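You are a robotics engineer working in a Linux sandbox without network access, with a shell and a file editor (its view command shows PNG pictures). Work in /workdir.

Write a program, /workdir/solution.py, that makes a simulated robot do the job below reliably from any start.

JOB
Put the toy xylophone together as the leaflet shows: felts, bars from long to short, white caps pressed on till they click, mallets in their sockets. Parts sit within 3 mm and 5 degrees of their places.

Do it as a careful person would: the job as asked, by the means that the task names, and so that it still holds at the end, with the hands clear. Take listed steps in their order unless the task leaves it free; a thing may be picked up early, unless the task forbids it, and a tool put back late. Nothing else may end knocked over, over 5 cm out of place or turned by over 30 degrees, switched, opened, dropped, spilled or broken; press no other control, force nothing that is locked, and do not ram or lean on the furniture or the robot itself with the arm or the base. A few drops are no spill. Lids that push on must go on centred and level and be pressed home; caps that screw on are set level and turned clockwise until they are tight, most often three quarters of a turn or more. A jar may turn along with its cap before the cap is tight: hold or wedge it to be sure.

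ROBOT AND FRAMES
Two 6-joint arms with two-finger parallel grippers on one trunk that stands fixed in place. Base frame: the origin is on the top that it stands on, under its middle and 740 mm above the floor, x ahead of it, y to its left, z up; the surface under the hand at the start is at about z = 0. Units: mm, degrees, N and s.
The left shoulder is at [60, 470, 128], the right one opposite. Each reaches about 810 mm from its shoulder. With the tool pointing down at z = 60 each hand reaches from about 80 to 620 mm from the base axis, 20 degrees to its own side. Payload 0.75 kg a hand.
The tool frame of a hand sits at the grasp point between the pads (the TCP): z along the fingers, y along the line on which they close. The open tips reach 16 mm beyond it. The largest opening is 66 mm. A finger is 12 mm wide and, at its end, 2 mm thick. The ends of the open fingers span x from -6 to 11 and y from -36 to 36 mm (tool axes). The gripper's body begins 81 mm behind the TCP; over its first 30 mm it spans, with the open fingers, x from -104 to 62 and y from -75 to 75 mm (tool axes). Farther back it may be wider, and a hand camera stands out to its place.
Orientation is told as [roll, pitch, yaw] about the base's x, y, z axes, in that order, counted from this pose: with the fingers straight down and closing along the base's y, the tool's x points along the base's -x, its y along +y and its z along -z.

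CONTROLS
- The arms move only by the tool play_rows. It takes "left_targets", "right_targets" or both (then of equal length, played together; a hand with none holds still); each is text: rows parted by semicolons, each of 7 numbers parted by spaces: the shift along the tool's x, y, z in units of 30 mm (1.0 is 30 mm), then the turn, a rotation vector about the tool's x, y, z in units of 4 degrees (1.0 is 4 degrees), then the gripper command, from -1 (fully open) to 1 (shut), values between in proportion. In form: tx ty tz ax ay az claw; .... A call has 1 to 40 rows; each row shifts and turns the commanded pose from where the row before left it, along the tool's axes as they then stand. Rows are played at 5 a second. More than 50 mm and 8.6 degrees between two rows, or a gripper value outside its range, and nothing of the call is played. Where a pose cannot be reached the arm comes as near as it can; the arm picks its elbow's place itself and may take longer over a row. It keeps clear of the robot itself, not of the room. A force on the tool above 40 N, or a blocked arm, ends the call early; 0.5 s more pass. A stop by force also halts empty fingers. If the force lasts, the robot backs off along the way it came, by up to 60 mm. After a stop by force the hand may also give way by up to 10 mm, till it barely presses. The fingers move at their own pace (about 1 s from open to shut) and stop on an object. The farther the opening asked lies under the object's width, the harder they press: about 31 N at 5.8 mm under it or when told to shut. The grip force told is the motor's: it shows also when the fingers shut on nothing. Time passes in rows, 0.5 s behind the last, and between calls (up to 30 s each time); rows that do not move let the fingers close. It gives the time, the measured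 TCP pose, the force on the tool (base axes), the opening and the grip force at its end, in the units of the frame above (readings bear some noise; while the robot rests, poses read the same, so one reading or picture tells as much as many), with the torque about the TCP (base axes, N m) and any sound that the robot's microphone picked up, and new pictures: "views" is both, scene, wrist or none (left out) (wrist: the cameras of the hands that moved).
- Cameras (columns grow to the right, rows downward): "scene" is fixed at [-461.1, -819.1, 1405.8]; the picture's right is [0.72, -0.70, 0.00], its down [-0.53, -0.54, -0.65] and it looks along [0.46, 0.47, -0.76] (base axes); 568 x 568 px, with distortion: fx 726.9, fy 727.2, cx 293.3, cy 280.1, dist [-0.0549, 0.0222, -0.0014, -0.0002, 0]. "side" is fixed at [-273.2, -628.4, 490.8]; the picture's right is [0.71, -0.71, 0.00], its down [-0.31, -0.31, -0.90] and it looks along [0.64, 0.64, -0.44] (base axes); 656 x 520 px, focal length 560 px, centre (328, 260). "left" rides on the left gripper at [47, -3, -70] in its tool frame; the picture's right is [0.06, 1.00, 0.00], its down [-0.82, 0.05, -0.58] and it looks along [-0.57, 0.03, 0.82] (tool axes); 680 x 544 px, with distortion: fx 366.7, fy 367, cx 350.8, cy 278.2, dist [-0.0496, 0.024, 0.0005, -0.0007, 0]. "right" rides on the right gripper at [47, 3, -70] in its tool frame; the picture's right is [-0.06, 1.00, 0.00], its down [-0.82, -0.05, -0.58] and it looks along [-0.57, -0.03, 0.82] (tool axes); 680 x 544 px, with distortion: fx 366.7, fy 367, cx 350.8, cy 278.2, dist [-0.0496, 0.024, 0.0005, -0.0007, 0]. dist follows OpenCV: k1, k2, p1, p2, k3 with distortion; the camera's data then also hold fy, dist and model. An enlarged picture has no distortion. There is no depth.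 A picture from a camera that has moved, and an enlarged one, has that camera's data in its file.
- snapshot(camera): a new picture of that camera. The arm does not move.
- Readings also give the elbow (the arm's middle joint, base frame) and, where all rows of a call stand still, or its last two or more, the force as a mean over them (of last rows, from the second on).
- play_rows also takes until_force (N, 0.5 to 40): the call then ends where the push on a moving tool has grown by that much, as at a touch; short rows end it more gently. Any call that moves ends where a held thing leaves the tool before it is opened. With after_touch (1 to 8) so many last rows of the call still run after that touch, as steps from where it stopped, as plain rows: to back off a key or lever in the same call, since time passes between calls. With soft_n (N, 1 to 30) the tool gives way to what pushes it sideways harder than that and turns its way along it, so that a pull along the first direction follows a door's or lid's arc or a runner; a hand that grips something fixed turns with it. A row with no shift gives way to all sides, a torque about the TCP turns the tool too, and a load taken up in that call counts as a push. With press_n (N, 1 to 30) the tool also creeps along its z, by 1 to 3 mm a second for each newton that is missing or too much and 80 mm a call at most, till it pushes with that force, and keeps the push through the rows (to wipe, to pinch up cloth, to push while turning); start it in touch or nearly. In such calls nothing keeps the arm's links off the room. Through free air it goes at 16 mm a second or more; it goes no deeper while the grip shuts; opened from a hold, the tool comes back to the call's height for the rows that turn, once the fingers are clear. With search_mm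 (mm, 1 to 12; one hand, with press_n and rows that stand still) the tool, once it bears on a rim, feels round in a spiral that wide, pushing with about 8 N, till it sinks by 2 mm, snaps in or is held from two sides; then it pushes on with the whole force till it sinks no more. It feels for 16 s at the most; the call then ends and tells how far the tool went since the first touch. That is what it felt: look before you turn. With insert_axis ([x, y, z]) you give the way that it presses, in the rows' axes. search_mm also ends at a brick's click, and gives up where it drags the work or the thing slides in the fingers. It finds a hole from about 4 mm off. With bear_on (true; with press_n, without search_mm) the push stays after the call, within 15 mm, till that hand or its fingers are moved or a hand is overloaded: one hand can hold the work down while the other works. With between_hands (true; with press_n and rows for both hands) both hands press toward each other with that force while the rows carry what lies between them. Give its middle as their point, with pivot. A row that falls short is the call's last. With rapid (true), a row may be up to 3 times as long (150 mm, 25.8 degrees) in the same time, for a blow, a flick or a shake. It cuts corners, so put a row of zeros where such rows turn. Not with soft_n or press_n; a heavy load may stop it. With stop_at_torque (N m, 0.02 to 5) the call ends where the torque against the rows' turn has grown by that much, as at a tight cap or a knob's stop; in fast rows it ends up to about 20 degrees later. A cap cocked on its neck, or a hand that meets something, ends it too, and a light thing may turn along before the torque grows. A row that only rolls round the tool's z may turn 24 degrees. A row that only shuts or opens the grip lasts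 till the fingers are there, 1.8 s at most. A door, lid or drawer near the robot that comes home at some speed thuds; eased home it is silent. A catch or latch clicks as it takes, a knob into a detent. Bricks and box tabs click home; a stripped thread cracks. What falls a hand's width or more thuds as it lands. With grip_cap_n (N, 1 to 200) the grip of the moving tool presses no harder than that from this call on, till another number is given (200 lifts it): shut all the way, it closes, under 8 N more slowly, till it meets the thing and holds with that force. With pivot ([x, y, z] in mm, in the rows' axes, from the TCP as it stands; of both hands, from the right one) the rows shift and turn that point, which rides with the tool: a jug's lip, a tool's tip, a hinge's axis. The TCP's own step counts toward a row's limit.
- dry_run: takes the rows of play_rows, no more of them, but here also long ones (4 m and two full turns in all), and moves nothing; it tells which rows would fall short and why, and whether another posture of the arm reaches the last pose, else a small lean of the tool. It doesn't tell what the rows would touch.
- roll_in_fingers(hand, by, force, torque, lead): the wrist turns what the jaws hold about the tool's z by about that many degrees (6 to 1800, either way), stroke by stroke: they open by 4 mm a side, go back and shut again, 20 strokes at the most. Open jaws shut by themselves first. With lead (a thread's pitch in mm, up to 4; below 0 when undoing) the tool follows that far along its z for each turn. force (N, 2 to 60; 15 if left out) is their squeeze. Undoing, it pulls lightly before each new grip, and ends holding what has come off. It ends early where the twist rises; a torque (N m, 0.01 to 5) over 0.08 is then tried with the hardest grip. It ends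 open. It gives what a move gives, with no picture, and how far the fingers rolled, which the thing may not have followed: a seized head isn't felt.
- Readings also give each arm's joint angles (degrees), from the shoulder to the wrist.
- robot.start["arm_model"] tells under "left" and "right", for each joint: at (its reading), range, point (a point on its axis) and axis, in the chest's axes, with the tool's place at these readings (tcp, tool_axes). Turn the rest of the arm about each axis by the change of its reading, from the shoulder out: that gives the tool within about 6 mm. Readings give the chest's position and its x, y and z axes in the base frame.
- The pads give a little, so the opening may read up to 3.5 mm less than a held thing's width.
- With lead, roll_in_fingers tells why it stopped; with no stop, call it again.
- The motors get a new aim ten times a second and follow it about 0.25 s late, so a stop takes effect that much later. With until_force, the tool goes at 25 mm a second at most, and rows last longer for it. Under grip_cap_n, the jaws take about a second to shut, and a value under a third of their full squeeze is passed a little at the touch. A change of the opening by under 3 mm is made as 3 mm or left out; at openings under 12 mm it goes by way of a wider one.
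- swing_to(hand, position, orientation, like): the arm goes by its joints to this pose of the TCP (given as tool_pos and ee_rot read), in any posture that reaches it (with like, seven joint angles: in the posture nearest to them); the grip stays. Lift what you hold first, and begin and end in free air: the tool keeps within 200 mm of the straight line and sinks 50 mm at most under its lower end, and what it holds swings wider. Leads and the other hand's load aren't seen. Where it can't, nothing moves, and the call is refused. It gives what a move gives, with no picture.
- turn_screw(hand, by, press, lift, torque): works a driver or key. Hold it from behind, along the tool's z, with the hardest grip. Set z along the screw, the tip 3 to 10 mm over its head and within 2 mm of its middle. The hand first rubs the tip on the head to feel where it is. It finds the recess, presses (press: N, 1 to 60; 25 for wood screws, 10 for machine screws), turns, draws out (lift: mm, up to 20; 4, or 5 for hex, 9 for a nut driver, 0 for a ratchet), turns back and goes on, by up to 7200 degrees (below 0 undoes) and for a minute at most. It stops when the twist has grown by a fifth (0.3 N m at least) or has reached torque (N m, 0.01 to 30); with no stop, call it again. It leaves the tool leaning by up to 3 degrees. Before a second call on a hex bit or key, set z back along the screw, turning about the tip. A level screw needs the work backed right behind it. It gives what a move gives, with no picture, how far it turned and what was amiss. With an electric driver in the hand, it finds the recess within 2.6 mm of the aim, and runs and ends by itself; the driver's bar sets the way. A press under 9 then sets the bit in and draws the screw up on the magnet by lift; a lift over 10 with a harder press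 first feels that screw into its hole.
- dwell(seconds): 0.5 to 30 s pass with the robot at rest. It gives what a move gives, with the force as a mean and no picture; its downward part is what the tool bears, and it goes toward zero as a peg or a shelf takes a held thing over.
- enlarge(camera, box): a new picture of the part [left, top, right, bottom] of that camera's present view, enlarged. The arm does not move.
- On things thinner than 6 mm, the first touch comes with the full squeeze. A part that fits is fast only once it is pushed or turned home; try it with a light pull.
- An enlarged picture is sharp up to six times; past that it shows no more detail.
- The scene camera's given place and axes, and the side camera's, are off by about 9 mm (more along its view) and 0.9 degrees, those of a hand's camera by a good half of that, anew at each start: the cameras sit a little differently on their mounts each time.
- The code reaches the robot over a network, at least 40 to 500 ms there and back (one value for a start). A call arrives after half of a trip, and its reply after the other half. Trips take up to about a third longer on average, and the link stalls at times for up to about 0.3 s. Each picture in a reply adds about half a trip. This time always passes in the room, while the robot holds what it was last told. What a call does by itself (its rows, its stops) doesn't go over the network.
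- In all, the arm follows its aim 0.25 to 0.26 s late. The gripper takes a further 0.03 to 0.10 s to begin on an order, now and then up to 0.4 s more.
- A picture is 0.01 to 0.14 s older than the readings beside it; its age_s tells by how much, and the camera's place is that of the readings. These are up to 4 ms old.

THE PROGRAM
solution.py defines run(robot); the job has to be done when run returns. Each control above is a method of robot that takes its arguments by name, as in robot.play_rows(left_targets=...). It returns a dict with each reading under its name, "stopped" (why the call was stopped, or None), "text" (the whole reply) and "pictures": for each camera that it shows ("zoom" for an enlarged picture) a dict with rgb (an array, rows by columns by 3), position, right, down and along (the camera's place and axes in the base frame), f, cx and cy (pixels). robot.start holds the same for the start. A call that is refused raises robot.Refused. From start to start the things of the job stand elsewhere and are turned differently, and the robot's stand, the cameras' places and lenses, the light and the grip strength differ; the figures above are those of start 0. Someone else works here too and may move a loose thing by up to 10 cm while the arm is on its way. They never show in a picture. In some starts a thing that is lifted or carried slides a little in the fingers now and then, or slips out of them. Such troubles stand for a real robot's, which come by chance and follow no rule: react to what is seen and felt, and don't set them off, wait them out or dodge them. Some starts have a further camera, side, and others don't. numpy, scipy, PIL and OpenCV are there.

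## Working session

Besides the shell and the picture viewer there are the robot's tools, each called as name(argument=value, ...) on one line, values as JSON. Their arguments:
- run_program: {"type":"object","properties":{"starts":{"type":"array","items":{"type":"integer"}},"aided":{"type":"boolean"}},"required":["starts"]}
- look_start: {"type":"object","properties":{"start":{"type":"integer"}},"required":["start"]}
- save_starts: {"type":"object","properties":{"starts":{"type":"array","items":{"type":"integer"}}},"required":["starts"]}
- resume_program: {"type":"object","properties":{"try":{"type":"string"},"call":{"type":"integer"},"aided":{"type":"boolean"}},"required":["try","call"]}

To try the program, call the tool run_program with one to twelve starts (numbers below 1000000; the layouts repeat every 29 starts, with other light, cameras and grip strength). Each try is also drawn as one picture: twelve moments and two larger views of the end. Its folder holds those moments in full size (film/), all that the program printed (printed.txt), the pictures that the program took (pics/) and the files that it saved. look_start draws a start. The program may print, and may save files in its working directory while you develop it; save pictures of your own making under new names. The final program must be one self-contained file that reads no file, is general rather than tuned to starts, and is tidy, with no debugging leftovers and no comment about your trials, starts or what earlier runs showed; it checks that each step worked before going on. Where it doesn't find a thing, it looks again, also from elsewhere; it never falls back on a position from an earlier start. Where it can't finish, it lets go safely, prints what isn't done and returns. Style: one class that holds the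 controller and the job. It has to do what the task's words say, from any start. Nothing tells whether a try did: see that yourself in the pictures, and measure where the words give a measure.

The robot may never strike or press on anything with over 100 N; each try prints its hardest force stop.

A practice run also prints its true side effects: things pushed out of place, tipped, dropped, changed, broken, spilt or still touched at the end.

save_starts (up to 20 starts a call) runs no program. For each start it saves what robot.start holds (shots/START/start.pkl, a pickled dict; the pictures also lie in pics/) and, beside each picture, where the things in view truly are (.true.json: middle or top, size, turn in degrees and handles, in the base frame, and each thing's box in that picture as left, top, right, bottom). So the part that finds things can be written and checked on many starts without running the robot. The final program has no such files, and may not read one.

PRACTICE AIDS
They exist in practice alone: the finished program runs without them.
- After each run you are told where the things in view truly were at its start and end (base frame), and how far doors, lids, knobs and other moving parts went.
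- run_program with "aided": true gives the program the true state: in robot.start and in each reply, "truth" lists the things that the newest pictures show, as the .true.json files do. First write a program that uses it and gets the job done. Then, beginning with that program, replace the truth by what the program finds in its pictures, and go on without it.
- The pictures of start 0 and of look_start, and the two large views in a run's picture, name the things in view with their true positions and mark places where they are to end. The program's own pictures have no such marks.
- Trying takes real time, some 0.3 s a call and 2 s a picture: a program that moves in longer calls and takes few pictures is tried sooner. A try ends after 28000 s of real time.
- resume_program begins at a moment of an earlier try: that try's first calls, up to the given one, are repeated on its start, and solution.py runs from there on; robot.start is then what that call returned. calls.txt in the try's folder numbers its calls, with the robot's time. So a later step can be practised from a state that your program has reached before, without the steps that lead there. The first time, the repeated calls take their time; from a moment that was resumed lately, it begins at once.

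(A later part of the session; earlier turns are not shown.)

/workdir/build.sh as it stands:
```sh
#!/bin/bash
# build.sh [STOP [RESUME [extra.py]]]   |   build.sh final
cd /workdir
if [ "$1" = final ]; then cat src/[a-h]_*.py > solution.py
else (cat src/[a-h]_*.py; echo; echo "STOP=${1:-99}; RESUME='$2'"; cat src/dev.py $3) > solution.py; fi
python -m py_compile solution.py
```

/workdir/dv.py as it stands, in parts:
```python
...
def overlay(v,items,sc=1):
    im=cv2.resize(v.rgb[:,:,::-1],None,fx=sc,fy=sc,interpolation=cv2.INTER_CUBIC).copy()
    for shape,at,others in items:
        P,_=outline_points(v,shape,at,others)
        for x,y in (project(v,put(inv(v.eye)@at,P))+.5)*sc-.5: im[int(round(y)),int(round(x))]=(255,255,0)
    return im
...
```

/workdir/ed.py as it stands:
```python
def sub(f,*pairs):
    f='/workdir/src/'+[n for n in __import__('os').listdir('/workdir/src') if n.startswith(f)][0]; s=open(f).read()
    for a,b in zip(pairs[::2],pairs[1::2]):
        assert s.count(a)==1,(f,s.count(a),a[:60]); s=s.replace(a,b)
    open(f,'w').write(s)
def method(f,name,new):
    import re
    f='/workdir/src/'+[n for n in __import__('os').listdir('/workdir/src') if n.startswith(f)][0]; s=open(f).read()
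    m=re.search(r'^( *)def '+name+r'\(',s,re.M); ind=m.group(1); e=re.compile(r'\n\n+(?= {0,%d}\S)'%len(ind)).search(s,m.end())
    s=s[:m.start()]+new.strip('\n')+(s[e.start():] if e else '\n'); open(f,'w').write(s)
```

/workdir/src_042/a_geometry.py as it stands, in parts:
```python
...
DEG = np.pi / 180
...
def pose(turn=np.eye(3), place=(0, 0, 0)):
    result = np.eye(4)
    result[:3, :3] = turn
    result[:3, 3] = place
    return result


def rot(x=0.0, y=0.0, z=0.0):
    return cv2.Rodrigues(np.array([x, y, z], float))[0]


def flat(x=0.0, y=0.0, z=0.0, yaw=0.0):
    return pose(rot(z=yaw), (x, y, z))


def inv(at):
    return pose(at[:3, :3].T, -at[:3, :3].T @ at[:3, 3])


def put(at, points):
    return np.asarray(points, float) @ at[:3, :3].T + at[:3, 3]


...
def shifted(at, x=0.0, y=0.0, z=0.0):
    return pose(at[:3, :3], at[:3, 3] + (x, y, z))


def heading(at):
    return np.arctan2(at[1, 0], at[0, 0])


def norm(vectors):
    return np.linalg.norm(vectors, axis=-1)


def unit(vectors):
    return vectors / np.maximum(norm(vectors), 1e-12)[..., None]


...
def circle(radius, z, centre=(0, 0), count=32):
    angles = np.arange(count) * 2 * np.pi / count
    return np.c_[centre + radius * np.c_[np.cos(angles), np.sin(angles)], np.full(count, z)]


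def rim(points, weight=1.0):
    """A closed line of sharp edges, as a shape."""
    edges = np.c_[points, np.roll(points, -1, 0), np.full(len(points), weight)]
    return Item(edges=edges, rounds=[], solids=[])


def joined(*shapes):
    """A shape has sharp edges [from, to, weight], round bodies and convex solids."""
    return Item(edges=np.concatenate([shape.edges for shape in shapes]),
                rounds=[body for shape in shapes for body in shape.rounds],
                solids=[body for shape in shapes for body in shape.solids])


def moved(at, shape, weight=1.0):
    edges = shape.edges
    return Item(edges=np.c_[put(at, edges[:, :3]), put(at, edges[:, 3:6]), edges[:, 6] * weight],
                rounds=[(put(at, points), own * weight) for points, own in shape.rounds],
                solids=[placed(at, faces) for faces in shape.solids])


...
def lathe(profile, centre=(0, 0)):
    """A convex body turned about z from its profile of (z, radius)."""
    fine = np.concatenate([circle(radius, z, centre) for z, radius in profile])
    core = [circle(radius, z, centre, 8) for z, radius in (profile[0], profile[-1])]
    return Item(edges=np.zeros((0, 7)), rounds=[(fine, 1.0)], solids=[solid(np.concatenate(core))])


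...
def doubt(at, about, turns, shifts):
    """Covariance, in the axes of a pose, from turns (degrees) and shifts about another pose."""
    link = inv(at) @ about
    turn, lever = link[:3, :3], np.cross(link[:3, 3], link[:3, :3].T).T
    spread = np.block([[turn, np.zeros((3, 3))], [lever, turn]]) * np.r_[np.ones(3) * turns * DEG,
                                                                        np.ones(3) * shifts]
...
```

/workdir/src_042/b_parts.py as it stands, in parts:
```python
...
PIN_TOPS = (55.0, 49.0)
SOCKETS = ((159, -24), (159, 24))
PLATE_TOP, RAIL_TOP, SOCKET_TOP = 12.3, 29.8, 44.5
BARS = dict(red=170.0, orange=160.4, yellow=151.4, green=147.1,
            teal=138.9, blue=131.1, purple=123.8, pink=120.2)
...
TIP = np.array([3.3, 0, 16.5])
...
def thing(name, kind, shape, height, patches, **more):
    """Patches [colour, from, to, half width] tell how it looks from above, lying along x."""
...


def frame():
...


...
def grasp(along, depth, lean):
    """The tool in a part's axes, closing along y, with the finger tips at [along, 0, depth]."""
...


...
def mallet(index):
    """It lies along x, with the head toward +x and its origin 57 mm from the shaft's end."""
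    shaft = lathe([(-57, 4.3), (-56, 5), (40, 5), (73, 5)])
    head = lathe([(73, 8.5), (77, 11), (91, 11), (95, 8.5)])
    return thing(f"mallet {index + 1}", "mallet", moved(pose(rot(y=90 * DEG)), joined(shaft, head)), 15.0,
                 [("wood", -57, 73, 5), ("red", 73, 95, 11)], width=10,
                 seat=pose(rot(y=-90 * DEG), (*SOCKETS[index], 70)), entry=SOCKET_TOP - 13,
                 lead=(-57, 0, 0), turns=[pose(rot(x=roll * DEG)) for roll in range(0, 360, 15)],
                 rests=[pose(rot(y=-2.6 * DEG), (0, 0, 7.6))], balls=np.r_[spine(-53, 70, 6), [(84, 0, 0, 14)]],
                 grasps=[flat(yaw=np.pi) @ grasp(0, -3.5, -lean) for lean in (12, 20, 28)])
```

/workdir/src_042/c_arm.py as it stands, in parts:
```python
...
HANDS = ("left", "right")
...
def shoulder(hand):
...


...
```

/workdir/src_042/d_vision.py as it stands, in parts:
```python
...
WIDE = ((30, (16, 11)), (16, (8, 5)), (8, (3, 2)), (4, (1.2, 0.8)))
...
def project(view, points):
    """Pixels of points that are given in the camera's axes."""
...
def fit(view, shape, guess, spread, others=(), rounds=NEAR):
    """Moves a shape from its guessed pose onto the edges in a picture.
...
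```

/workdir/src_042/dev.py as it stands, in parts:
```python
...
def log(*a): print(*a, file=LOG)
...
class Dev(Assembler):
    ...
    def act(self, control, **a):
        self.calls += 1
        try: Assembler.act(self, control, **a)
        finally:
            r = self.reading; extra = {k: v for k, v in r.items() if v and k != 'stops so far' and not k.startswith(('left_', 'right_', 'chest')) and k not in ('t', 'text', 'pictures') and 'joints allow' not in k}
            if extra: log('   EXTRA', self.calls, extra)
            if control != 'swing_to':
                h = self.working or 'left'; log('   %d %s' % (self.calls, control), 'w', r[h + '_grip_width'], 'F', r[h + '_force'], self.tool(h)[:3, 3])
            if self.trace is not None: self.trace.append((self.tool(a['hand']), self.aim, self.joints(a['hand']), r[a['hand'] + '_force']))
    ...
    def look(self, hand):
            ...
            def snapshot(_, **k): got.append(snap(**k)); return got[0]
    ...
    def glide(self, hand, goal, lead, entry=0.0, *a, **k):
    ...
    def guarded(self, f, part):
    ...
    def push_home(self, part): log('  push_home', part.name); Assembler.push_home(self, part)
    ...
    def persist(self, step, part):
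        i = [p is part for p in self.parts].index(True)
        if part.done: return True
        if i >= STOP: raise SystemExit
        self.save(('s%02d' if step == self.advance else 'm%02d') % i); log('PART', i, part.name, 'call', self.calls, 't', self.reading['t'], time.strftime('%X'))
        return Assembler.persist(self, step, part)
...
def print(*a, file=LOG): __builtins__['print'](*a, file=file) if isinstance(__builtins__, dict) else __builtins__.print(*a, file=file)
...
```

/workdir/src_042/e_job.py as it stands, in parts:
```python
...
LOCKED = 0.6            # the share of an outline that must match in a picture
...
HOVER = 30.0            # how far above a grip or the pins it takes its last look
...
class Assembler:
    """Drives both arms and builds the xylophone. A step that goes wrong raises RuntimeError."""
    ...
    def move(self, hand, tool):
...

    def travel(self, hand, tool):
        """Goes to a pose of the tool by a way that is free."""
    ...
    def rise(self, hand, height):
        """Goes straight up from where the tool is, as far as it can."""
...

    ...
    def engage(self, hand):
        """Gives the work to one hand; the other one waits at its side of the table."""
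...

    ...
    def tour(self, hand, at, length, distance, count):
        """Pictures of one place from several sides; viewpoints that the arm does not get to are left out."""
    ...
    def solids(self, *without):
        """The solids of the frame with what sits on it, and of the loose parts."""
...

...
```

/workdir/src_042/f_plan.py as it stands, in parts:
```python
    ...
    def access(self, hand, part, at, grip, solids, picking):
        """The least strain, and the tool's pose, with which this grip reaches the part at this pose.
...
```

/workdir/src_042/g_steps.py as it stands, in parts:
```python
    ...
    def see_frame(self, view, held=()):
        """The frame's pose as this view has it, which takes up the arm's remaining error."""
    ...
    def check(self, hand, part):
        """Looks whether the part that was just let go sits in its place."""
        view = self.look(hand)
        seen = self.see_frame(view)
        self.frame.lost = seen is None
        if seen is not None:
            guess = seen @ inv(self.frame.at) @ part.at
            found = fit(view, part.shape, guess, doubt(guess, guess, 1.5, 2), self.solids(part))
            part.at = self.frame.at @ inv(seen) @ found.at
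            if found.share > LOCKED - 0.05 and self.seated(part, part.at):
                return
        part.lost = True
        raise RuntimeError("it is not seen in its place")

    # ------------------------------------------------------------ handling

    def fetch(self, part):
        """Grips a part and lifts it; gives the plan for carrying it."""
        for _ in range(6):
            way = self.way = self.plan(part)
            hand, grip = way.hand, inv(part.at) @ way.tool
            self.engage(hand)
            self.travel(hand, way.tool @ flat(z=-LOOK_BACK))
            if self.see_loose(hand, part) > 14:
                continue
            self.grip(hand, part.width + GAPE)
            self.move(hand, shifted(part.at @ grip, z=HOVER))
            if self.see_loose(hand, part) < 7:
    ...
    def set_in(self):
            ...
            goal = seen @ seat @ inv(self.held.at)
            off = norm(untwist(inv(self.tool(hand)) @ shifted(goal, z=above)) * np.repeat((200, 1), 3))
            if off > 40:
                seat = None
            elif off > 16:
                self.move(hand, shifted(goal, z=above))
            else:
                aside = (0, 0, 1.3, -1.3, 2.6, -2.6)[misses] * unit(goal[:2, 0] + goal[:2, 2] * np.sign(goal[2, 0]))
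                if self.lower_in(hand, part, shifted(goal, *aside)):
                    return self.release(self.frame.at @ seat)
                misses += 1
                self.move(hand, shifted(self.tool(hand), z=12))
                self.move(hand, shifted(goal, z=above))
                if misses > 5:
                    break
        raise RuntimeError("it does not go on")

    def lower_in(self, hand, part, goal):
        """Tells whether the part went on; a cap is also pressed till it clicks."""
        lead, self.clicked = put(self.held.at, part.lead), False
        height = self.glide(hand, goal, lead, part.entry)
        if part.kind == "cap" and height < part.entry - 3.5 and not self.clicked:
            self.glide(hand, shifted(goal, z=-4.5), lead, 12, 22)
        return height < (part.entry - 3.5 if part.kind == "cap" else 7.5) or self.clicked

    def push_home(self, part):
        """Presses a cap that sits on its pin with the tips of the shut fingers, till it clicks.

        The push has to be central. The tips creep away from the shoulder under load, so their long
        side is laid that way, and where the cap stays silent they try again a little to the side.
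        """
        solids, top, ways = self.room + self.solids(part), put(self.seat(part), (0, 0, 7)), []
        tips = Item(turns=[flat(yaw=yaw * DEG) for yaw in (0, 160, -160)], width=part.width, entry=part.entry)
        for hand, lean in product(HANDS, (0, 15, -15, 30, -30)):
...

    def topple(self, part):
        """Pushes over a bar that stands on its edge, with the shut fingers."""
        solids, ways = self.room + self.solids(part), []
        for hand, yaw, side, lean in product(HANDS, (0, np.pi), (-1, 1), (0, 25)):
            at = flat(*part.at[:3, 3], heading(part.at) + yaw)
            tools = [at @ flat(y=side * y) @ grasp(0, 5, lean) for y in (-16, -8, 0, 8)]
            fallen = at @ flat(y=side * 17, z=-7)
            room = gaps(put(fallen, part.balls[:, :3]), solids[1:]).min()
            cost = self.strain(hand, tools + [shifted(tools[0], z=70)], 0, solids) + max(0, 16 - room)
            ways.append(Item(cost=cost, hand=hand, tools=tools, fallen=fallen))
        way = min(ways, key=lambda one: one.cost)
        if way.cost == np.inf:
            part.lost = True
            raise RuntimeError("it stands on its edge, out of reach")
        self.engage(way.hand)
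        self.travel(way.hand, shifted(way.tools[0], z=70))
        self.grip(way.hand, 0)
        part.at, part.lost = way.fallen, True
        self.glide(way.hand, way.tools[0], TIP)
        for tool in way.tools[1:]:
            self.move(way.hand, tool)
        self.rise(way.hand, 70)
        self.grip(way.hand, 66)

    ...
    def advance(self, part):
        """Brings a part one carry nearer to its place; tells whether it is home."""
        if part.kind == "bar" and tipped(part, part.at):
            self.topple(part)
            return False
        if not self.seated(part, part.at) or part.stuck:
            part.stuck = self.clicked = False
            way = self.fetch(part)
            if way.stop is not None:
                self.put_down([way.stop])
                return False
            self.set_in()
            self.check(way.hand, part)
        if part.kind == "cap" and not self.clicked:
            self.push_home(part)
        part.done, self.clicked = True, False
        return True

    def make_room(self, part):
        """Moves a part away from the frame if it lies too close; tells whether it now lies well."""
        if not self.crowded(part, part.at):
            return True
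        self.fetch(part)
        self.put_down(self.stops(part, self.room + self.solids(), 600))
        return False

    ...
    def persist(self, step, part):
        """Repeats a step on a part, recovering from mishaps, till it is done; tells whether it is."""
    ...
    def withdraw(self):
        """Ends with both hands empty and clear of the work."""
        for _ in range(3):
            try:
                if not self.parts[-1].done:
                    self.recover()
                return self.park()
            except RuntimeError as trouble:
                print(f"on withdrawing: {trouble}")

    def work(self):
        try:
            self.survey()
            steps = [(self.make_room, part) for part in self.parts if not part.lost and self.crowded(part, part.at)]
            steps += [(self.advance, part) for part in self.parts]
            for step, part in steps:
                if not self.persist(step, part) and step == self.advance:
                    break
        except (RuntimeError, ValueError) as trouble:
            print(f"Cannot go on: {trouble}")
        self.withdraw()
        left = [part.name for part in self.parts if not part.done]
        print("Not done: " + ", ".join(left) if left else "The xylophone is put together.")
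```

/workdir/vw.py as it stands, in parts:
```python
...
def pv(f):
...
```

```bash
cd /workdir && grep -E "TRUTH|fit .* part|TROUBLE|Error|glide|   xy " runs/045_start135/log.txt | cut -c1-200 | head -60
```

```text
   fit 123 part  3 share 0.86 n 280 d [-0.  -0.   0.8] [ 2.  -1.   0.5] sd [0.4  0.39 0.09 1.45 0.08 0.82]
   fit 124 part  3 share 0.85 n 244 d [-0. -0. -0.] [0.8 0.  0.3] sd [0.4  0.38 0.09 1.36 0.06 0.55]
   glide right [ 461.1 -223.7   28.4] entry 0 end -1.1 miss [-0.5  0.1] ang [0.22 0.15 0.1 ] q [ 20.7  25.6  98.7  33.   51.8 -91.2]
      xy [1.1 0.3 0.7 0.3 1.  0.5 0.4 0.5]
   fit 125 part  3 share 0.74 n 144 d [-0.   0.2 -0.5] [ 0.4  0.5 -0.4] sd [0.7  0.42 0.11 1.23 0.08 0.32]
   fit 125 part  4 share 0.74 n 150 d [-0.   0.5 -0.5] [ 1.4  0.4 -0.4] sd [1.49 0.9  0.18 3.95 0.13 0.66]
   glide right [ 296.9 -128.7   74.5] entry 32 end 3.0 miss [0.2 0.3] ang [ 0.49  0.41 -0.16] q [ 30.4  12.9 121.3  75.6  63.4  51.5]
      xy [1.4 0.9 0.4 0.2 0.3 0.2 0.1 0.4 0.6 0.7 0.8 0.8 0.7 1.  0.7 0.6 0.9 1.4 1.8]
TRUTH held 1332.3 [263.0, 35.0] -87.0 [([247.0, -124.0, 89.0], 0, 84.0), ([295.0, -121.0, 89.0], 1, 116.0)] [ 292.3 -112.4   72.8]
TRUTH play_rows 1334.2 [263.0, 35.0] -87.0 [([247.0, -124.0, 89.0], 0, 84.0), ([293.0, -125.0, 89.0], 3, 116.0)] [ 291.3 -113.4   71.2]
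TRUTH swing_to 1335.6 [263.0, 35.0] -87.0 [([247.0, -124.0, 89.0], 0, 84.0), ([293.0, -125.0, 89.0], 3, 116.0)] [ 298.9 -134.9   83.6]
TRUTH swing_to 1337.0 [263.0, 35.0] -87.0 [([247.0, -124.0, 89.0], 0, 84.0), ([293.0, -125.0, 89.0], 3, 116.0)] [ 308.8 -164.4   99.5]
TRUTH play_rows 1339.8 [263.0, 35.0] -87.0 [([247.0, -124.0, 89.0], 0, 84.0), ([293.0, -125.0, 89.0], 3, 116.0)] [ 307.8 -164.5   99.3]
   fit 126 part  3 share 0.81 n 188 d [ 0.  -1.1  2.7] [0.1 1.9 2. ] sd [1.5  1.22 0.18 2.   0.15 1.1 ]
TRUTH dwell 1342.1 [263.0, 35.0] -87.0 [([247.0, -124.0, 89.0], 0, 84.0), ([293.0, -125.0, 89.0], 3, 116.0)] [ 307.8 -164.5   99.3]
   fit 127 part  3 share 0.81 n 183 d [ 0.  -1.   2.7] [0.1 1.9 1.8] sd [1.5  1.24 0.18 2.   0.15 1.09]
TRUTH dwell 1344.3 [263.0, 35.0] -87.0 [([247.0, -124.0, 89.0], 0, 84.0), ([293.0, -125.0, 89.0], 3, 116.0)] [ 307.8 -164.5   99.3]
   fit 128 part  3 share 0.81 n 186 d [ 0.  -1.1  2.7] [0.1 1.9 1.9] sd [1.5  1.23 0.18 2.   0.15 1.1 ]
TRUTH dwell 1346.6 [263.0, 35.0] -87.0 [([247.0, -124.0, 89.0], 0, 84.0), ([293.0, -125.0, 89.0], 3, 116.0)] [ 307.8 -164.5   99.3]
   fit 129 part  3 share 0.81 n 183 d [ 0.  -1.   2.7] [0.1 1.9 1.8] sd [1.5  1.24 0.18 2.   0.15 1.09]
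TRUTH dwell 1349.3 [263.0, 35.0] -87.0 [([247.0, -124.0, 89.0], 0, 84.0), ([293.0, -125.0, 89.0], 3, 116.0)] [ 307.8 -164.5   99.3]
   fit 130 part  3 share 0.81 n 186 d [ 0.  -1.1  2.7] [0.1 1.9 1.9] sd [1.5  1.23 0.18 2.   0.15 1.1 ]
TRUTH dwell 1352.9 [263.0, 35.0] -87.0 [([247.0, -124.0, 89.0], 0, 84.0), ([293.0, -125.0, 89.0], 3, 116.0)] [ 307.8 -164.5   99.3]
   fit 131 part  3 share 0.81 n 189 d [ 0.  -1.1  2.7] [0.1 1.9 1.9] sd [1.5  1.21 0.18 2.   0.15 1.1 ]
TRUTH dwell 1359.8 [263.0, 35.0] -87.0 [([247.0, -124.0, 89.0], 0, 84.0), ([293.0, -125.0, 89.0], 3, 116.0)] [ 307.8 -164.5   99.3]
   fit 132 part  3 share 0.81 n 186 d [ 0.  -1.1  2.7] [0.1 1.9 1.9] sd [1.5  1.23 0.18 2.   0.15 1.1 ]
TRUTH dwell 1371.7 [263.0, 35.0] -87.0 [([247.0, -124.0, 89.0], 0, 84.0), ([293.0, -125.0, 89.0], 3, 116.0)] [ 307.8 -164.5   99.3]
   fit 133 part  3 share 0.82 n 190 d [ 0.  -1.1  2.7] [0.1 1.9 1.9] sd [1.5  1.21 0.18 2.   0.15 1.09]
TRUTH dwell 1403.5 [263.0, 35.0] -87.0 [([247.0, -124.0, 89.0], 0, 84.0), ([293.0, -125.0, 89.0], 3, 116.0)] [ 307.8 -164.5   99.3]
TRUTH swing_to 1405.7 [263.0, 35.0] -87.0 [([247.0, -124.0, 89.0], 0, 84.0), ([293.0, -125.0, 89.0], 3, 116.0)] [ 297.7 -275.6  180.9]
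TRUTH swing_to 1407.7 [263.0, 35.0] -87.0 [([247.0, -124.0, 89.0], 0, 84.0), ([293.0, -125.0, 89.0], 3, 116.0)] [ 275.6 -440.3  282.9]
```

```bash
cd /workdir && cat ed.py | head -30 && python - <<'E'
from ed import *
method('g', 'lower_in', '''    def lower_in(self, hand, part, goal):
        """Tells whether the part went on.

        A cap is also pressed till it clicks. A mallet is brought down once more without a push,
        since a hand that opens under load would tip it.
        """
        lead, self.clicked = put(self.held.at, part.lead), False
        height = self.glide(hand, goal, lead, part.entry)
        entered = height < (part.entry - 3.5 if part.kind == "cap" else 7.5)
        if entered and part.kind == "cap" and not self.clicked:
            self.glide(hand, shifted(goal, z=-4.5), lead, 12, 22)
        if entered and part.kind == "mallet":
            self.move(hand, shifted(goal, z=height + 14))
            self.glide(hand, shifted(goal, z=height + 1), lead)
        return entered or self.clicked
''')
sub('g', '''        raise RuntimeError("it is not seen in its place")
''', '''        raise RuntimeError("it is not seen in its place")

    def leans(self, part):
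        """Looks down on a mallet in its socket; tells whether it is seen resting against the rim."""
        above = flat(*part.at[:2, 3], 100)
        for view in (view for _ in range(4) for view in self.tour(self.working, above, 0, 130, 1)):
            seen = self.see_frame(view)
            if seen is not None:
                seat = seen @ part.seat
                found = fit(view, part.shape, seat, doubt(seat, seat @ flat(-41), 2, 0.4), self.solids(part), WIDE)
                if found.share > LOCKED:
                    part.at = self.frame.at @ inv(seen) @ found.at
                    return norm(part.at[:2, 0]) > 1.5 * DEG
        return False
''', '''            self.push_home(part)
        part.done''', '''            self.push_home(part)
        if part.kind == "mallet" and self.leans(part):
            part.stuck = True
            raise RuntimeError("it leans in its socket")
        part.done''')
E
cat > x_mal.py <<'E'

_Dev = Dev
class Dev(_Dev):
    rounds = 0
    def truth(self):
        t = self.robot.snapshot(camera='scene')['truth']; f = [x for x in t if 'frame' in x['name']]
        return [x['centre'][:2] for x in f], [(x['centre'], x['tilt']) for x in t if 'mallet' in x['name']]
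    def lower_in(self, hand, part, goal):
        if self.rounds % 3 == 0:     # the old release, to get leaning mallets
            return self.glide(hand, goal, put(self.held.at, part.lead), part.entry) < 7.5
        return _Dev.lower_in(self, hand, part, goal)
    def leans(self, part):
        out = []
        for _ in range(2):
            n = self.pics; r = _Dev.leans(self, part); out.append((self.pics, self.pics - n, bool(r), part.at[:2, 0] / DEG))
        log('LEAN', 'old' if self.rounds % 3 == 0 else 'new', self.working, *out, *self.truth())
        self.rounds += 1
        return r
    def advance(self, part):
        r = _Dev.advance(self, part)
        if r and self.rounds < 14:
            part.done, part.stuck, part.failed = False, True, []
            return False
        return r
E
./build.sh 99 039_start135/s19 x_mal.py
```

```text
def sub(f,*pairs):
    f='/workdir/src/'+[n for n in __import__('os').listdir('/workdir/src') if n.startswith(f)][0]; s=open(f).read()
    for a,b in zip(pairs[::2],pairs[1::2]):
        assert s.count(a)==1,(f,s.count(a),a[:60]); s=s.replace(a,b)
    open(f,'w').write(s)
def method(f,name,new):
    import re
    f='/workdir/src/'+[n for n in __import__('os').listdir('/workdir/src') if n.startswith(f)][0]; s=open(f).read()
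    m=re.search(r'^( *)def '+name+r'\(',s,re.M); ind=m.group(1); e=re.compile(r'\n\n+(?= {0,%d}\S)'%len(ind)).search(s,m.end())
    s=s[:m.start()]+new.strip('\n')+(s[e.start():] if e else '\n'); open(f,'w').write(s)
```

resume_program(try="039_start135", call=1050, aided=true)

```text
start 135: the program ran to its end; ended at 1959 s after 401 calls; force stops 0; side effects: none; picture: runs/046_start135/film.png
truly, at the start (base frame, mm): xylophone frame middle [263.0, 36.0, 28.0], turned -87.0 degrees; felt strip middle [375.0, 49.0, 13.0], turned -93.0 degrees; felt strip middle [423.0, 46.0, 13.0], turned -93.0 degrees; red xylophone bar middle [244.0, -293.0, 5.0], turned -96.0 degrees; orange xylophone bar middle [78.0, 225.0, 5.0], turned -101.0 degrees; yellow xylophone bar middle [361.0, -269.0, 5.0], turned -83.0 degrees; green xylophone bar middle [543.0, 301.0, 5.0], turned -92.0 degrees; teal xylophone bar middle [373.0, 307.0, 5.0], turned -65.0 degrees; blue xylophone bar middle [80.0, -115.0, 5.0], turned 82.0 degrees; purple xylophone bar middle [285.0, 512.0, 5.0], turned 17.0 degrees; pink xylophone bar middle [303.0, -241.0, 5.0], turned -97.0 degrees; wooden mallet middle [418.0, -241.0, 15.0], turned 180.0 degrees; wooden mallet middle [462.0, -241.0, 15.0], turned 0.0 degrees; pin cap middle [195.0, 362.0, 7.0], turned 160.0 degrees; pin cap middle [439.0, 273.0, 7.0], turned 157.0 degrees; pin cap middle [231.0, 266.0, 7.0], turned -173.0 degrees
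truly, at the end (base frame, mm): xylophone frame middle [263.0, 35.0, 28.0], turned -87.0 degrees; felt strip middle [223.0, 48.0, 33.0], turned 96.0 degrees; felt strip middle [303.0, 50.0, 33.0], turned -91.0 degrees; red xylophone bar middle [256.0, 182.0, 40.0], turned 3.0 degrees; orange xylophone bar middle [257.0, 144.0, 40.0], turned 3.0 degrees; yellow xylophone bar middle [260.0, 106.0, 40.0], turned -177.0 degrees; green xylophone bar middle [261.0, 69.0, 40.0], turned 3.0 degrees; teal xylophone bar middle [263.0, 31.0, 40.0], turned 3.0 degrees; blue xylophone bar middle [265.0, -7.0, 40.0], turned 3.0 degrees; purple xylophone bar middle [266.0, -45.0, 40.0], turned -177.0 degrees; pink xylophone bar middle [269.0, -84.0, 40.0], turned 3.0 degrees; wooden mallet middle [247.0, -124.0, 89.0], turned 84.0 degrees; wooden mallet middle [293.0, -120.0, 89.0], turned 162.0 degrees; pin cap middle [220.0, 66.0, 53.0], turned 12.0 degrees; pin cap middle [232.0, -47.0, 53.0], turned 133.0 degrees; pin cap middle [236.0, -85.0, 53.0], turned -124.0 degrees
done 19
```

```bash
cd /workdir && grep -E "LEAN|TROUBLE|Error|END" runs/046_start135/log.txt | sed 's/array//g; s/\.0,/,/g' | cut -c1-200 | head -40; grep -B1 LEAN runs/046_start135/log.txt | grep fit | cut -c1-120 | head -14
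```

```text
LEAN old right (128, 2, True, ([1.2, 1.9])) (129, 1, True, ([2.4, 1.4])) [[263, 35.0]] [([247, -124, 89.0], 0), ([298, -121, 89.0], 3)]
TROUBLE mallet 2 call 1106 pic 129 it leans in its socket
TROUBLE mallet 2 call 1116 pic 131 it is not where it was
LEAN new right (137, 2, True, ([-2. ,  2.3])) (138, 1, True, ([-3.5,  3.3])) [[263, 35.0]] [([247, -124, 89.0], 0), ([293, -120, 89.0], 3)]
TROUBLE mallet 2 call 1145 pic 138 it leans in its socket
TROUBLE mallet 2 call 1155 pic 140 it is not where it was
LEAN new left (187, 3, True, ([-2.2,  2. ])) (188, 1, True, ([-2.4,  1.2])) [[263, 35.0]] [([247, -124, 89.0], 0), ([293, -120, 89.0], 3)]
TROUBLE mallet 2 call 1365 pic 188 it leans in its socket
TROUBLE mallet 2 call 1370 pic 189 it is not where it was
LEAN old right (201, 1, True, ([-1.8,  2.1])) (202, 1, True, ([-2. ,  1.8])) [[263, 35.0]] [([247, -124, 89.0], 0), ([293, -120, 89.0], 3)]
TROUBLE mallet 2 call 1432 pic 202 it leans in its socket
TROUBLE mallet 2 call 1441 pic 204 it is not where it was
END call 1447 done 19
   fit 129 part  4 share 0.65 n 189 d [-0.1 -1.2  2.5] [-0.4  1.7  1. ] sd [1.97 0.12 0.22 0.39 0.28 0.13]
   fit 138 part  4 share 0.67 n 236 d [ 0.  -3.5 -3.3] [-0.3 -2.6  2.2] sd [1.97 0.21 0.27 0.37 0.27 0.21]
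   fit 188 part  4 share 0.61 n 201 d [ 0.3 -1.3 -2.3] [-0.1 -1.2  0.9] sd [1.97 0.26 0.13 0.39 0.13 0.29]
   fit 202 part  4 share 0.63 n 175 d [ 0.3 -2.  -1.9] [-0.1 -1.5  1.4] sd [1.97 0.22 0.19 0.39 0.21 0.26]
```

```bash
cd /workdir && sed -n '/call 1106/,/call 1145/p' runs/046_start135/log.txt | cut -c1-150 | head -24; python vw.py 0.48 4 046_start135:127 046_start135:128 046_start135:129 046_start135:130 046_start135:131 046_start135:136 046_start135:138 046_start135:188
```

```text
TROUBLE mallet 2 call 1106 pic 129 it leans in its socket
mallet 2: it leans in its socket
  recover False 65.9 [ 335.2 -133.8  250.3]
   EXTRA 1107 {'truth': [{'name': 'xylophone frame', 'centre': [263.0, 35.0, 28.0], 'size': [348.0, 131.0, 55.0], 'yaw': -87.0, 'tilt': 0, 'foot_top_z
   1107 play_rows w 65.9 F [13.4, 9.2, 6.2] [ 335.2 -133.8  250.3]
   EXTRA 1108 {'truth': [{'name': 'xylophone frame', 'centre': [263.0, 35.0, 28.0], 'size': [348.0, 131.0, 55.0], 'yaw': -87.0, 'tilt': 0, 'foot_top_z
   EXTRA 1109 {'truth': [{'name': 'xylophone frame', 'centre': [263.0, 35.0, 28.0], 'size': [348.0, 131.0, 55.0], 'yaw': -87.0, 'tilt': 0, 'foot_top_z
   1109 play_rows w 65.9 F [6.9, 6.4, 4.3] [ 335.9 -133.9  249.3]
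  plan mallet 2 right cost 14.7 lean 61 at [ 294.6 -117.3   69.6] stop None
   EXTRA 1110 {'truth': [{'name': 'xylophone frame', 'centre': [263.0, 35.0, 28.0], 'size': [348.0, 131.0, 55.0], 'yaw': -87.0, 'tilt': 0, 'foot_top_z
   EXTRA 1111 {'truth': [{'name': 'xylophone frame', 'centre': [263.0, 35.0, 28.0], 'size': [348.0, 131.0, 55.0], 'yaw': -87.0, 'tilt': 0, 'foot_top_z
   EXTRA 1112 {'truth': [{'name': 'xylophone frame', 'centre': [263.0, 35.0, 28.0], 'size': [348.0, 131.0, 55.0], 'yaw': -87.0, 'tilt': 0, 'foot_top_z
   fit 130 part  3 share 0.76 n 179 d [0.  0.2 0.2] [ 0.   0.7 -1.7] sd [2.99 1.79 0.17 3.   0.14 1.97]
   EXTRA 1114 {'truth': [{'name': 'xylophone frame', 'centre': [263.0, 35.0, 28.0], 'size': [348.0, 131.0, 55.0], 'yaw': -87.0, 'tilt': 0, 'foot_top_z
   1114 play_rows w 22.3 F [7.0, 2.4, -4.5] [ 302.3 -213.   121.6]
   EXTRA 1115 {'truth': [{'name': 'xylophone frame', 'centre': [263.0, 35.0, 28.0], 'size': [348.0, 131.0, 55.0], 'yaw': -87.0, 'tilt': 0, 'foot_top_z
   fit 131 part  3 share 0.63 n 231 d [-0.2 -0.3  0. ] [ 0.  -0.2  1.5] sd [2.81 0.62 0.09 0.39 0.09 0.74]
   fit 131 part  4 share 0.73 n 262 d [ 0.2 -0.2  0.1] [ 4.1 -0.2  1.6] sd [2.37 0.56 0.07 0.25 0.08 0.68]
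   fit 131 part  3 share 0.29 n 109 d [0.2 4.3 0.4] [-4.5 -3.7 11.1] sd [2.94 0.95 0.27 0.55 0.29 1.24]
   fit 131 part  3 share 0.40 n 118 d [ 0.1 -1.3  0. ] [-6.1  1.7  5.8] sd [2.92 1.72 0.14 0.57 0.12 2.53]
   fit 131 part  4 share 0.37 n 11 d [0.  0.  0.8] [0.  1.4 0.1] sd [1.   1.   0.74 8.   0.4  2.96]
TROUBLE mallet 2 call 1116 pic 131 it is not where it was
mallet 2: it is not where it was
  recover False 22.3 [ 295.4 -132.6  103.6]
```

View /workdir/v/m.png

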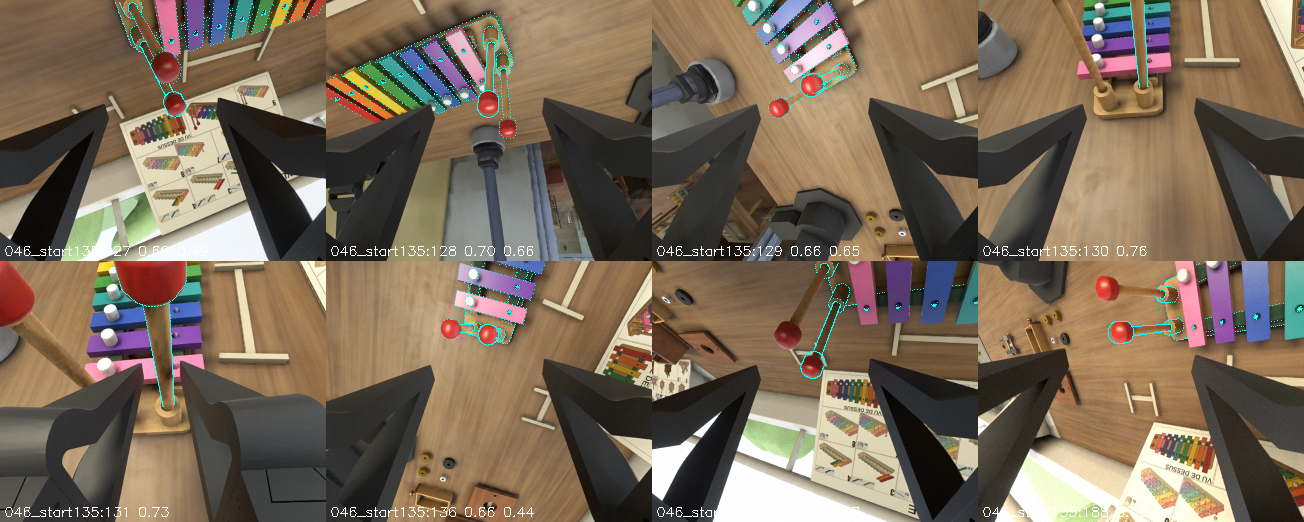

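```bash
cd /workdir && cat dv.py | head -40; cat vw.py
```

```text
import glob,json,pickle,time
exec(''.join(open(f).read() for f in sorted(glob.glob('/workdir/src/[a-g]_*.py'))))
np.set_printoptions(precision=2,suppress=True,linewidth=160)
def truth(n): return json.load(open(glob.glob(f'/workdir/shots/{n%29}/pics/*scene.true.json')[0]))['things']
def tpose(t,z=None): return flat(*t['centre'][:2],t['centre'][2] if z is None else z,t['yaw']*DEG)
def loadview(f):
    d=pickle.load(open(f+'.pkl','rb')); c=d['cam']; h=d['hand']; r=d['read']; rgb=cv2.imread(f+'.png')[:,:,::-1].copy()
    T=pose(Rotation.from_euler('xyz',r[h+'_ee_rot'],degrees=True).as_matrix()@DOWN,r[h+'_tool_pos'])
    U,_,V=np.linalg.svd(np.array([c['right'],c['down'],c['along']]).T); eye=pose(U@V,c['position'])
    v=Item(hand=h,rgb=rgb,eye=eye,read=eye,mount=inv(T)@eye,q=backward(h,T),focal=np.array([c['f'],c.get('fy',c['f'])]),centre=np.array([c['cx'],c['cy']])-.5,dist=np.array(c.get('dist',[0]*5)),opening=r[h+'_grip_width'])
    prep(v); v.free=free_pixels(v,v.mount); return v
def survey(n):
    V={h:[loadview(f'/workdir/runs/016_start{n}/{h}{k}') for k in range(7)] for h in HANDS}
    for h,vs in V.items():
        t=np.median(np.concatenate([tones(v.soft[:150:3,::3].reshape(-1,3)) for v in vs]),0)
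        for v in vs: v.table=table_tone(v,t)
    return V
def show(plan):
    t=plan.tone+np.float32([4.55,.25,.28]); g=t[...,0]-(t[...,1]-t[...,2])/3
    return np.uint8(np.clip(np.exp(np.dstack([g-t[...,2],g,g+t[...,1]]))-8,0,255)*plan.seen[...,None])
def overlay(v,items,sc=1):
    im=cv2.resize(v.rgb[:,:,::-1],None,fx=sc,fy=sc,interpolation=cv2.INTER_CUBIC).copy()
    for shape,at,others in items:
        P,_=outline_points(v,shape,at,others)
        for x,y in (project(v,put(inv(v.eye)@at,P))+.5)*sc-.5: im[int(round(y)),int(round(x))]=(255,255,0)
    return im
def calsurvey(n):
    E,at=pickle.load(open('/workdir/cal16.pkl','rb'))[n]; V=survey(n); A=V['left']+V['right']
    for v in A: v.eye=true_eye(v,E[v.hand]); v.free=free_pixels(v,v.mount@twist(E[v.hand][6:]))
    return A,at
NS=(0,1,2,3,5,8,12,14,16,20,24,26)
def job(f):
    import re
    class R: start=pickle.load(open('/workdir/shots/0/start.pkl','rb'))
    J=Assembler(R); fresh=J.parts; vars(J).update(pickle.load(open(f,'rb')))
    for p,g in zip(J.parts,fresh): vars(p).update({k:v for k,v in vars(g).items() if k not in('at','done','lost','stuck','failed','missed') or not hasattr(p,k)})
    J.screens=own_body()+[J.room[-4]]; J.room=bounds()+own_body()+J.room[-4:]; J.walls=J.room[-3:]; return J
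def prep(v): v.soft=cv2.GaussianBlur(v.rgb,(0,0),.8); v.lab=np.int16(cv2.GaussianBlur(cv2.cvtColor(np.float32(v.rgb)/255,cv2.COLOR_RGB2Lab),(0,0),.7)*64)
import sys
from dv import *
def pv(f):
    d=pickle.load(open(f+'.pkl','rb')); v=Item(**d); v.rgb=cv2.imread(f+'.png')[:,:,::-1].copy(); prep(v); v.free=free_pixels(v,v.mount@twist(v.errors[6:]))
    if v.usual is not None: v.table=table_tone(v,v.usual)
    v.fits=[(Item(**f[0]),)+f[1:] for f in v.fits]; return v
def resurvey(run):
    J=job(f'runs/{run}/s00.pkl'); V=[]
    first=int(__import__('re').search(r'fit (\d+)',open(f'runs/{run}/log.txt').read())[1])
    for n in range(1,first):
        v=pv(f'runs/{run}/p%03d'%n); V.append(J.settle(v))
    return J,V
if __name__=='__main__':
    # vw.py scale cols run:pic[:x0,y0,x1,y1] ...
    sc=float(sys.argv[1]); cols=int(sys.argv[2]); ims=[]
    for a in sys.argv[3:]:
        a=a.split(':'); v=pv(glob.glob(f'runs/{a[0]}')[0]+'/p%03d'%int(a[1])); best={}
        for f in v.fits:
            k=len(f[0].solids)
            if k not in best or f[3]>best[k][3]: best[k]=f
        im=overlay(v,[f[:3] for f in best.values()],sc)
        if len(a)>2: x0,y0,x1,y1=[int(int(t)*sc) for t in a[2].split(',')]; im=im[y0:y1,x0:x1].copy()
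        cv2.putText(im,':'.join(a[:2])+' '+' '.join('%.2f'%f[3] for f in best.values()),(4,im.shape[0]-6),0,.45,(255,255,255)); ims.append(im)
    while len(ims)%cols: ims.append(ims[0]*0)
    cv2.imwrite('v/m.png',np.vstack([np.hstack(ims[i:i+cols]) for i in range(0,len(ims),cols)]))
```

```bash
cd /workdir && cat > t35.py <<'E'
from vw import *
profiles={'old':[(73, 8.5), (77, 11), (91, 11), (95, 8.5)],
 'b':[(73, 7), (77, 11), (89, 11), (93.5, 8), (95, 4)],
 'c':[(73, 7), (77, 11), (88, 11), (93, 7.5), (95, 1)],
 'd':[(73, 6), (78, 11), (90, 11), (95, 6)],
 'e':[(73, 8), (77, 11), (87, 11), (93, 8), (95, 3)]}
ims=[]
for n in (127,128,129,136,137,138,187,188,201,202):
    v=pv('runs/046_start135/p%03d'%n); seat=v.fits[-1][4]; row=[]
    for k,p in profiles.items():
        H=moved(pose(rot(y=90*DEG)),lathe(p))
        r=max((fit(v,H,g,doubt(g,flat(*put(g,(84,0,0))),.3,(2,2,.3)),v.fits[-1][2]) for g in [shifted(seat,*s) for s in circle(4,0,count=5)]),key=lambda r:r.share)
        row.append('%s %.2f %s'%(k,r.share,(put(r.at,(84,0,0))-put(seat,(84,0,0)))[:2].round(1)))
        if k=='c': im=overlay(v,[(H,r.at,[])],3); c=project(v,put(inv(v.eye)@r.at,[(84,0,0)]))[0]*3; ims.append(cv2.getRectSubPix(im,(240,240),tuple(map(float,c))))
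    print(n,*row)
cv2.imwrite('v/m.png',np.vstack([np.hstack(ims[:5]),np.hstack(ims[5:])]))
E
python t35.py
```

```text
127 old 0.44 [2.1 1.7] b 0.63 [8.4 3.2] c 0.71 [8.  3.2] d 0.66 [6.9 2.8] e 0.60 [8.2 3.2]
128 old 0.56 [2.8 4.1] b 0.74 [3.7 3.8] c 0.82 [3.6 3.8] d 0.83 [4.4 3.5] e 0.74 [3.3 4. ]
129 old 0.62 [4.9 3.2] b 0.81 [4.7 3.2] c 0.85 [4.5 3.2] d 0.79 [5.2 3.2] e 0.85 [4.2 3.2]
136 old 0.74 [-5.3  5. ] b 0.80 [-5.5  4.8] c 0.82 [-5.5  4.8] d 0.78 [-5.3  4.9] e 0.84 [-5.6  4.7]
137 old 0.59 [-4.4  5.3] b 0.79 [-5.7  4.1] c 0.82 [-5.9  3.9] d 0.76 [-5.3  4.4] e 0.82 [-6.   3.8]
138 old 0.49 [-1.5  2.5] b 0.65 [-3.9  4.2] c 0.75 [-3.1  3.6] d 0.69 [-4.2  4.5] e 0.68 [-3.3  3.8]
187 old 0.55 [-4.3  2.9] b 0.78 [-4.5  3.3] c 0.82 [-4.4  3.1] d 0.75 [-4.7  3.8] e 0.84 [-4.4  2.9]
188 old 0.53 [-4.6  2.7] b 0.69 [-4.7  3.4] c 0.80 [-4.7  3.2] d 0.77 [-4.6  4.2] e 0.74 [-4.7  3.1]
201 old 0.60 [-3.7  4.8] b 0.82 [-5.7  4.2] c 0.85 [-6.   4.1] d 0.80 [-5.3  4.3] e 0.84 [-6.   4.1]
202 old 0.64 [-4.6  4.3] b 0.82 [-5.5  5.3] c 0.85 [-5.7  5.5] d 0.81 [-5.2  4.9] e 0.85 [-5.7  5.6]
```

View /workdir/v/m.png

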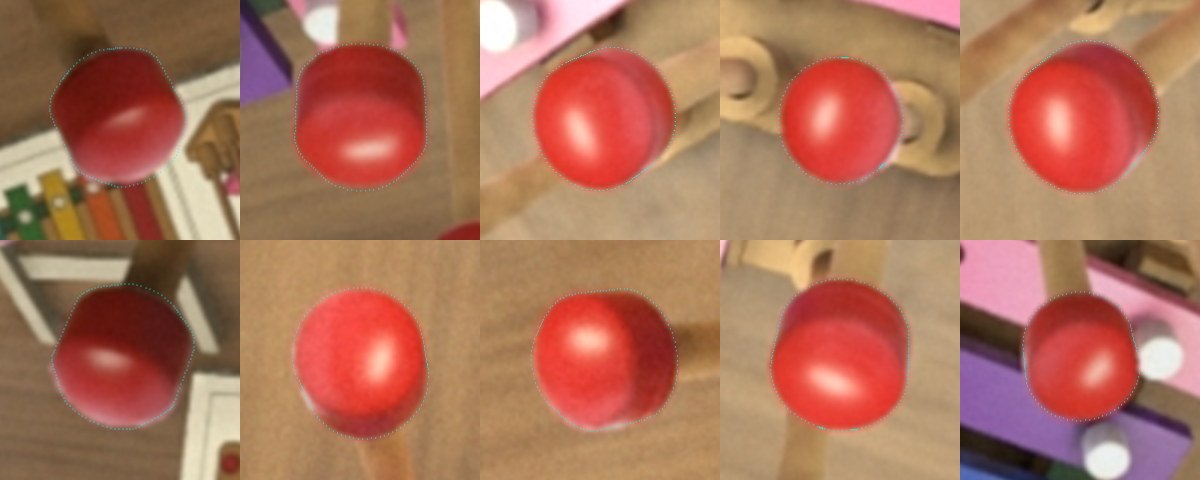

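```bash
cd /workdir && python - <<'E'
from ed import *
import re
s=open('src/g_steps.py').read()
a=s.index('\n    def leans('); b=s.index('\n    # ------------------------------------------------------------ handling')
s=s[:a]+'''
    def see_head(self, view, part, seen):
        """How far the head of a seated mallet is from its place, in the axes of the frame as it is seen."""
        upright = seen @ part.seat
        spread = doubt(upright, flat(*put(upright, HEAD)), 0.3, (2, 2, 0.3))
        found = max((fit(view, part.head, shifted(upright, *aside), spread) for aside in circle(4, 0, count=5)),
                    key=lambda item: item.share)
        off = put(inv(seen) @ found.at, HEAD) - put(part.seat, HEAD)
        if found.share < LOCKED or norm(off) > 10:
            part.lost = True
            raise RuntimeError("its head is not seen over the socket")
        return off
'''+s[b:]
open('src/g_steps.py','w').write(s)
sub('g','''        if part.kind == "mallet" and self.leans(part):
            part.stuck = True
            raise RuntimeError("it leans in its socket")
''','',
'''    def make_room(self, part):''','''    def straighten(self, part):
        """Looks down on a mallet; tells whether it stands upright in its socket.

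        Where it rests against the socket's rim, the fingers close loosely round its head and tip it back.
        """
        if not self.advance(part):
            return False
        part.done, off = False, np.zeros(3)
        for _ in range(8):
            aim = flat(*put(self.seat(part), HEAD) - (0, 0, 4), heading(self.frame.at))
            yaws = [yaw for yaw in range(75, 286, 15) if abs(off @ rot(z=yaw * DEG)[:, 0]) < 2.5]
            view, seen, tool = self.poise(part, dict.fromkeys(HANDS, aim), yaws, 38)
            hand, off = view.hand, self.see_head(view, part, seen)
            if norm(off) < 3.3:
                part.done = True
                return True
            if abs(unit(off) @ (inv(seen) @ tool)[:3, 1]) > 0.8:
                self.grip(hand, 46)
                if self.glide(hand, tool, TIP, 16, 3) < 3:
                    self.grip(hand, 27)
                    self.grip(hand, 46)
                self.rise(hand, 40)
                self.grip(hand, 66)
        raise RuntimeError("it keeps leaning")

    def make_room(self, part):''',
'if not self.parts[-1].done:','if not all(part.done for part in self.parts):',
'''            for step, part in steps:''','''            steps += [(self.straighten, part) for part in self.parts[::-1] if part.kind == "mallet"]
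            for step, part in steps:''')
method('g','push_home','''    def poise(self, part, aims, yaws, width):
        """Holds the handier hand over its aim on a seated part, turned from it by one of the yaws (degrees).

        Gives the view from there, the frame as it is seen, and the tool's pose with its tips at the aim.
        """
        solids = self.room + self.solids(part)
        tips = Item(turns=[flat(yaw=yaw * DEG) for yaw in yaws], width=width, entry=9)
        ways = [(*self.access(hand, tips, aims[hand], grasp(0, abs(lean) / 12, lean), solids, False), hand)
                for hand, lean in product(HANDS, (0, 15, -15, 30, -30))]
        _, tool, hand = min(ways, key=lambda way: way[0])
        if tool is None:
            raise RuntimeError("neither hand gets over it")
        grip = inv(self.frame.at) @ tool
        self.engage(hand)
        self.travel(hand, shifted(tool, z=HOVER + 10))
        view = self.look(hand)
        seen = self.see_frame(view)
        if seen is None:
            self.frame.lost = True
            raise RuntimeError("the frame is not where it was")
        return view, seen, seen @ grip

    def push_home(self, part):
        """Presses a cap that sits on its pin with the tips of the shut fingers, till it clicks.

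        The push has to be central. The tips creep away from the shoulder under load, so their long
        side is laid that way, and where the cap stays silent they try again a little to the side.
        """
        top = put(self.seat(part), (0, 0, 7))
        aims = {hand: flat(*top, np.arctan2(*(top - shoulder(hand))[1::-1])) for hand in HANDS}
        view, _, tool = self.poise(part, aims, (0, 160, -160), part.width)
        hand = view.hand
        self.grip(hand, 0)
        for aside in ((-1.5, 0), (-3.5, 0), (-2, 1.5), (-2, -1.5), (1, 0)):
            if not self.clicked:
                self.glide(hand, shifted(tool, *aims[hand][:2, :2] @ aside, -4), TIP, 14, 30)
                self.rise(hand, 22)
        self.rise(hand, 40)
        self.grip(hand, 66)
        if not self.clicked:
            part.stuck = True
            raise RuntimeError("it does not click")
''')
sub('b','''    shaft = lathe([(-57, 4.3), (-56, 5), (40, 5), (73, 5)])
    head = lathe([(73, 8.5), (77, 11), (91, 11), (95, 8.5)])
    return thing(f"mallet {index + 1}", "mallet", moved(pose(rot(y=90 * DEG)), joined(shaft, head)), 15.0,
                 [("wood", -57, 73, 5), ("red", 73, 95, 11)], width=10,
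''','''    lying = pose(rot(y=90 * DEG))
    shaft = lathe([(-57, 4.3), (-56, 5), (40, 5), (73, 5)])
    head = lathe([(73, 7), (77.5, 11), (88, 11), (93, 7.5), (95, 1)])
    head.solids = lathe([(75, 8.5), (92, 8.5)]).solids
    return thing(f"mallet {index + 1}", "mallet", moved(lying, joined(shaft, head)), 15.0,
                 [("wood", -57, 73, 5), ("red", 73, 95, 11)], width=10, head=moved(lying, head),
''','''SOCKETS = ((159, -24), (159, 24))
''','''SOCKETS = ((159, -24), (159, 24))
HEAD = (84, 0, 0)       # the middle of a mallet's head, in the mallet's axes
''')
sub('dev','if part.done: return True','if part.done and step != self.straighten: return True',
"k not in ('t', 'text', 'pictures')","k not in ('t', 'text', 'pictures', 'truth')",
'''    def topple(''','''    def straighten(self, part): return self.guarded(Assembler.straighten, part)
    def see_head(self, view, part, seen):
        view.quiet = 1; r = Assembler.see_head(self, view, part, seen); view.quiet = 0
        at = shifted(seen @ part.seat, *seen[:3, :3] @ r); f = fit(view, part.head, at, doubt(at, at, .1, .5), rounds=WIDE[3:])
        log('  head', part.name, view.hand, view.n, r, 'share %.2f' % f.share); return r
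    def topple(''')
E
cat > x_mal.py <<'E'

_Dev = Dev
class Dev(_Dev):
    def truth(self):
        t = self.robot.snapshot(camera=self.working)['truth']; f = [x for x in t if 'frame' in x['name']]
        return [x['centre'][:2] for x in f], [(x['centre'], x['tilt']) for x in t if 'mallet' in x['name']]
    def see_head(self, view, part, seen):
        r = _Dev.see_head(self, view, part, seen); log('  head truth', *self.truth()); return r
    def withdraw(self):
        # tips the mallets on purpose, in various directions, and has them straightened
        for k, (yaw, side) in enumerate(((180, 1), (90, 1), (135, -1), (180, -1), (225, 1), (90, -1), (180, 1), (135, 1))):
            part = self.parts[-1 - (k % 3 == 0)]
            try:
                aim = flat(*put(self.seat(part), HEAD) - (0, 0, 4), heading(self.frame.at))
                view, seen, tool = self.poise(part, dict.fromkeys(HANDS, aim), [yaw], 38); hand = view.hand
                self.grip(hand, 46); self.glide(hand, tool @ flat(y=side * 8), TIP, 16, 3); self.grip(hand, 24); self.grip(hand, 46); self.rise(hand, 40); self.grip(hand, 66)
            except RuntimeError as e: log('TROUBLE tipping', e)
            log('TIPPED', part.name, yaw, side); self.persist(self.straighten, part)
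        _Dev.withdraw(self)
E
./build.sh 99 039_start135/s19 x_mal.py
```

```text
(no output)
```

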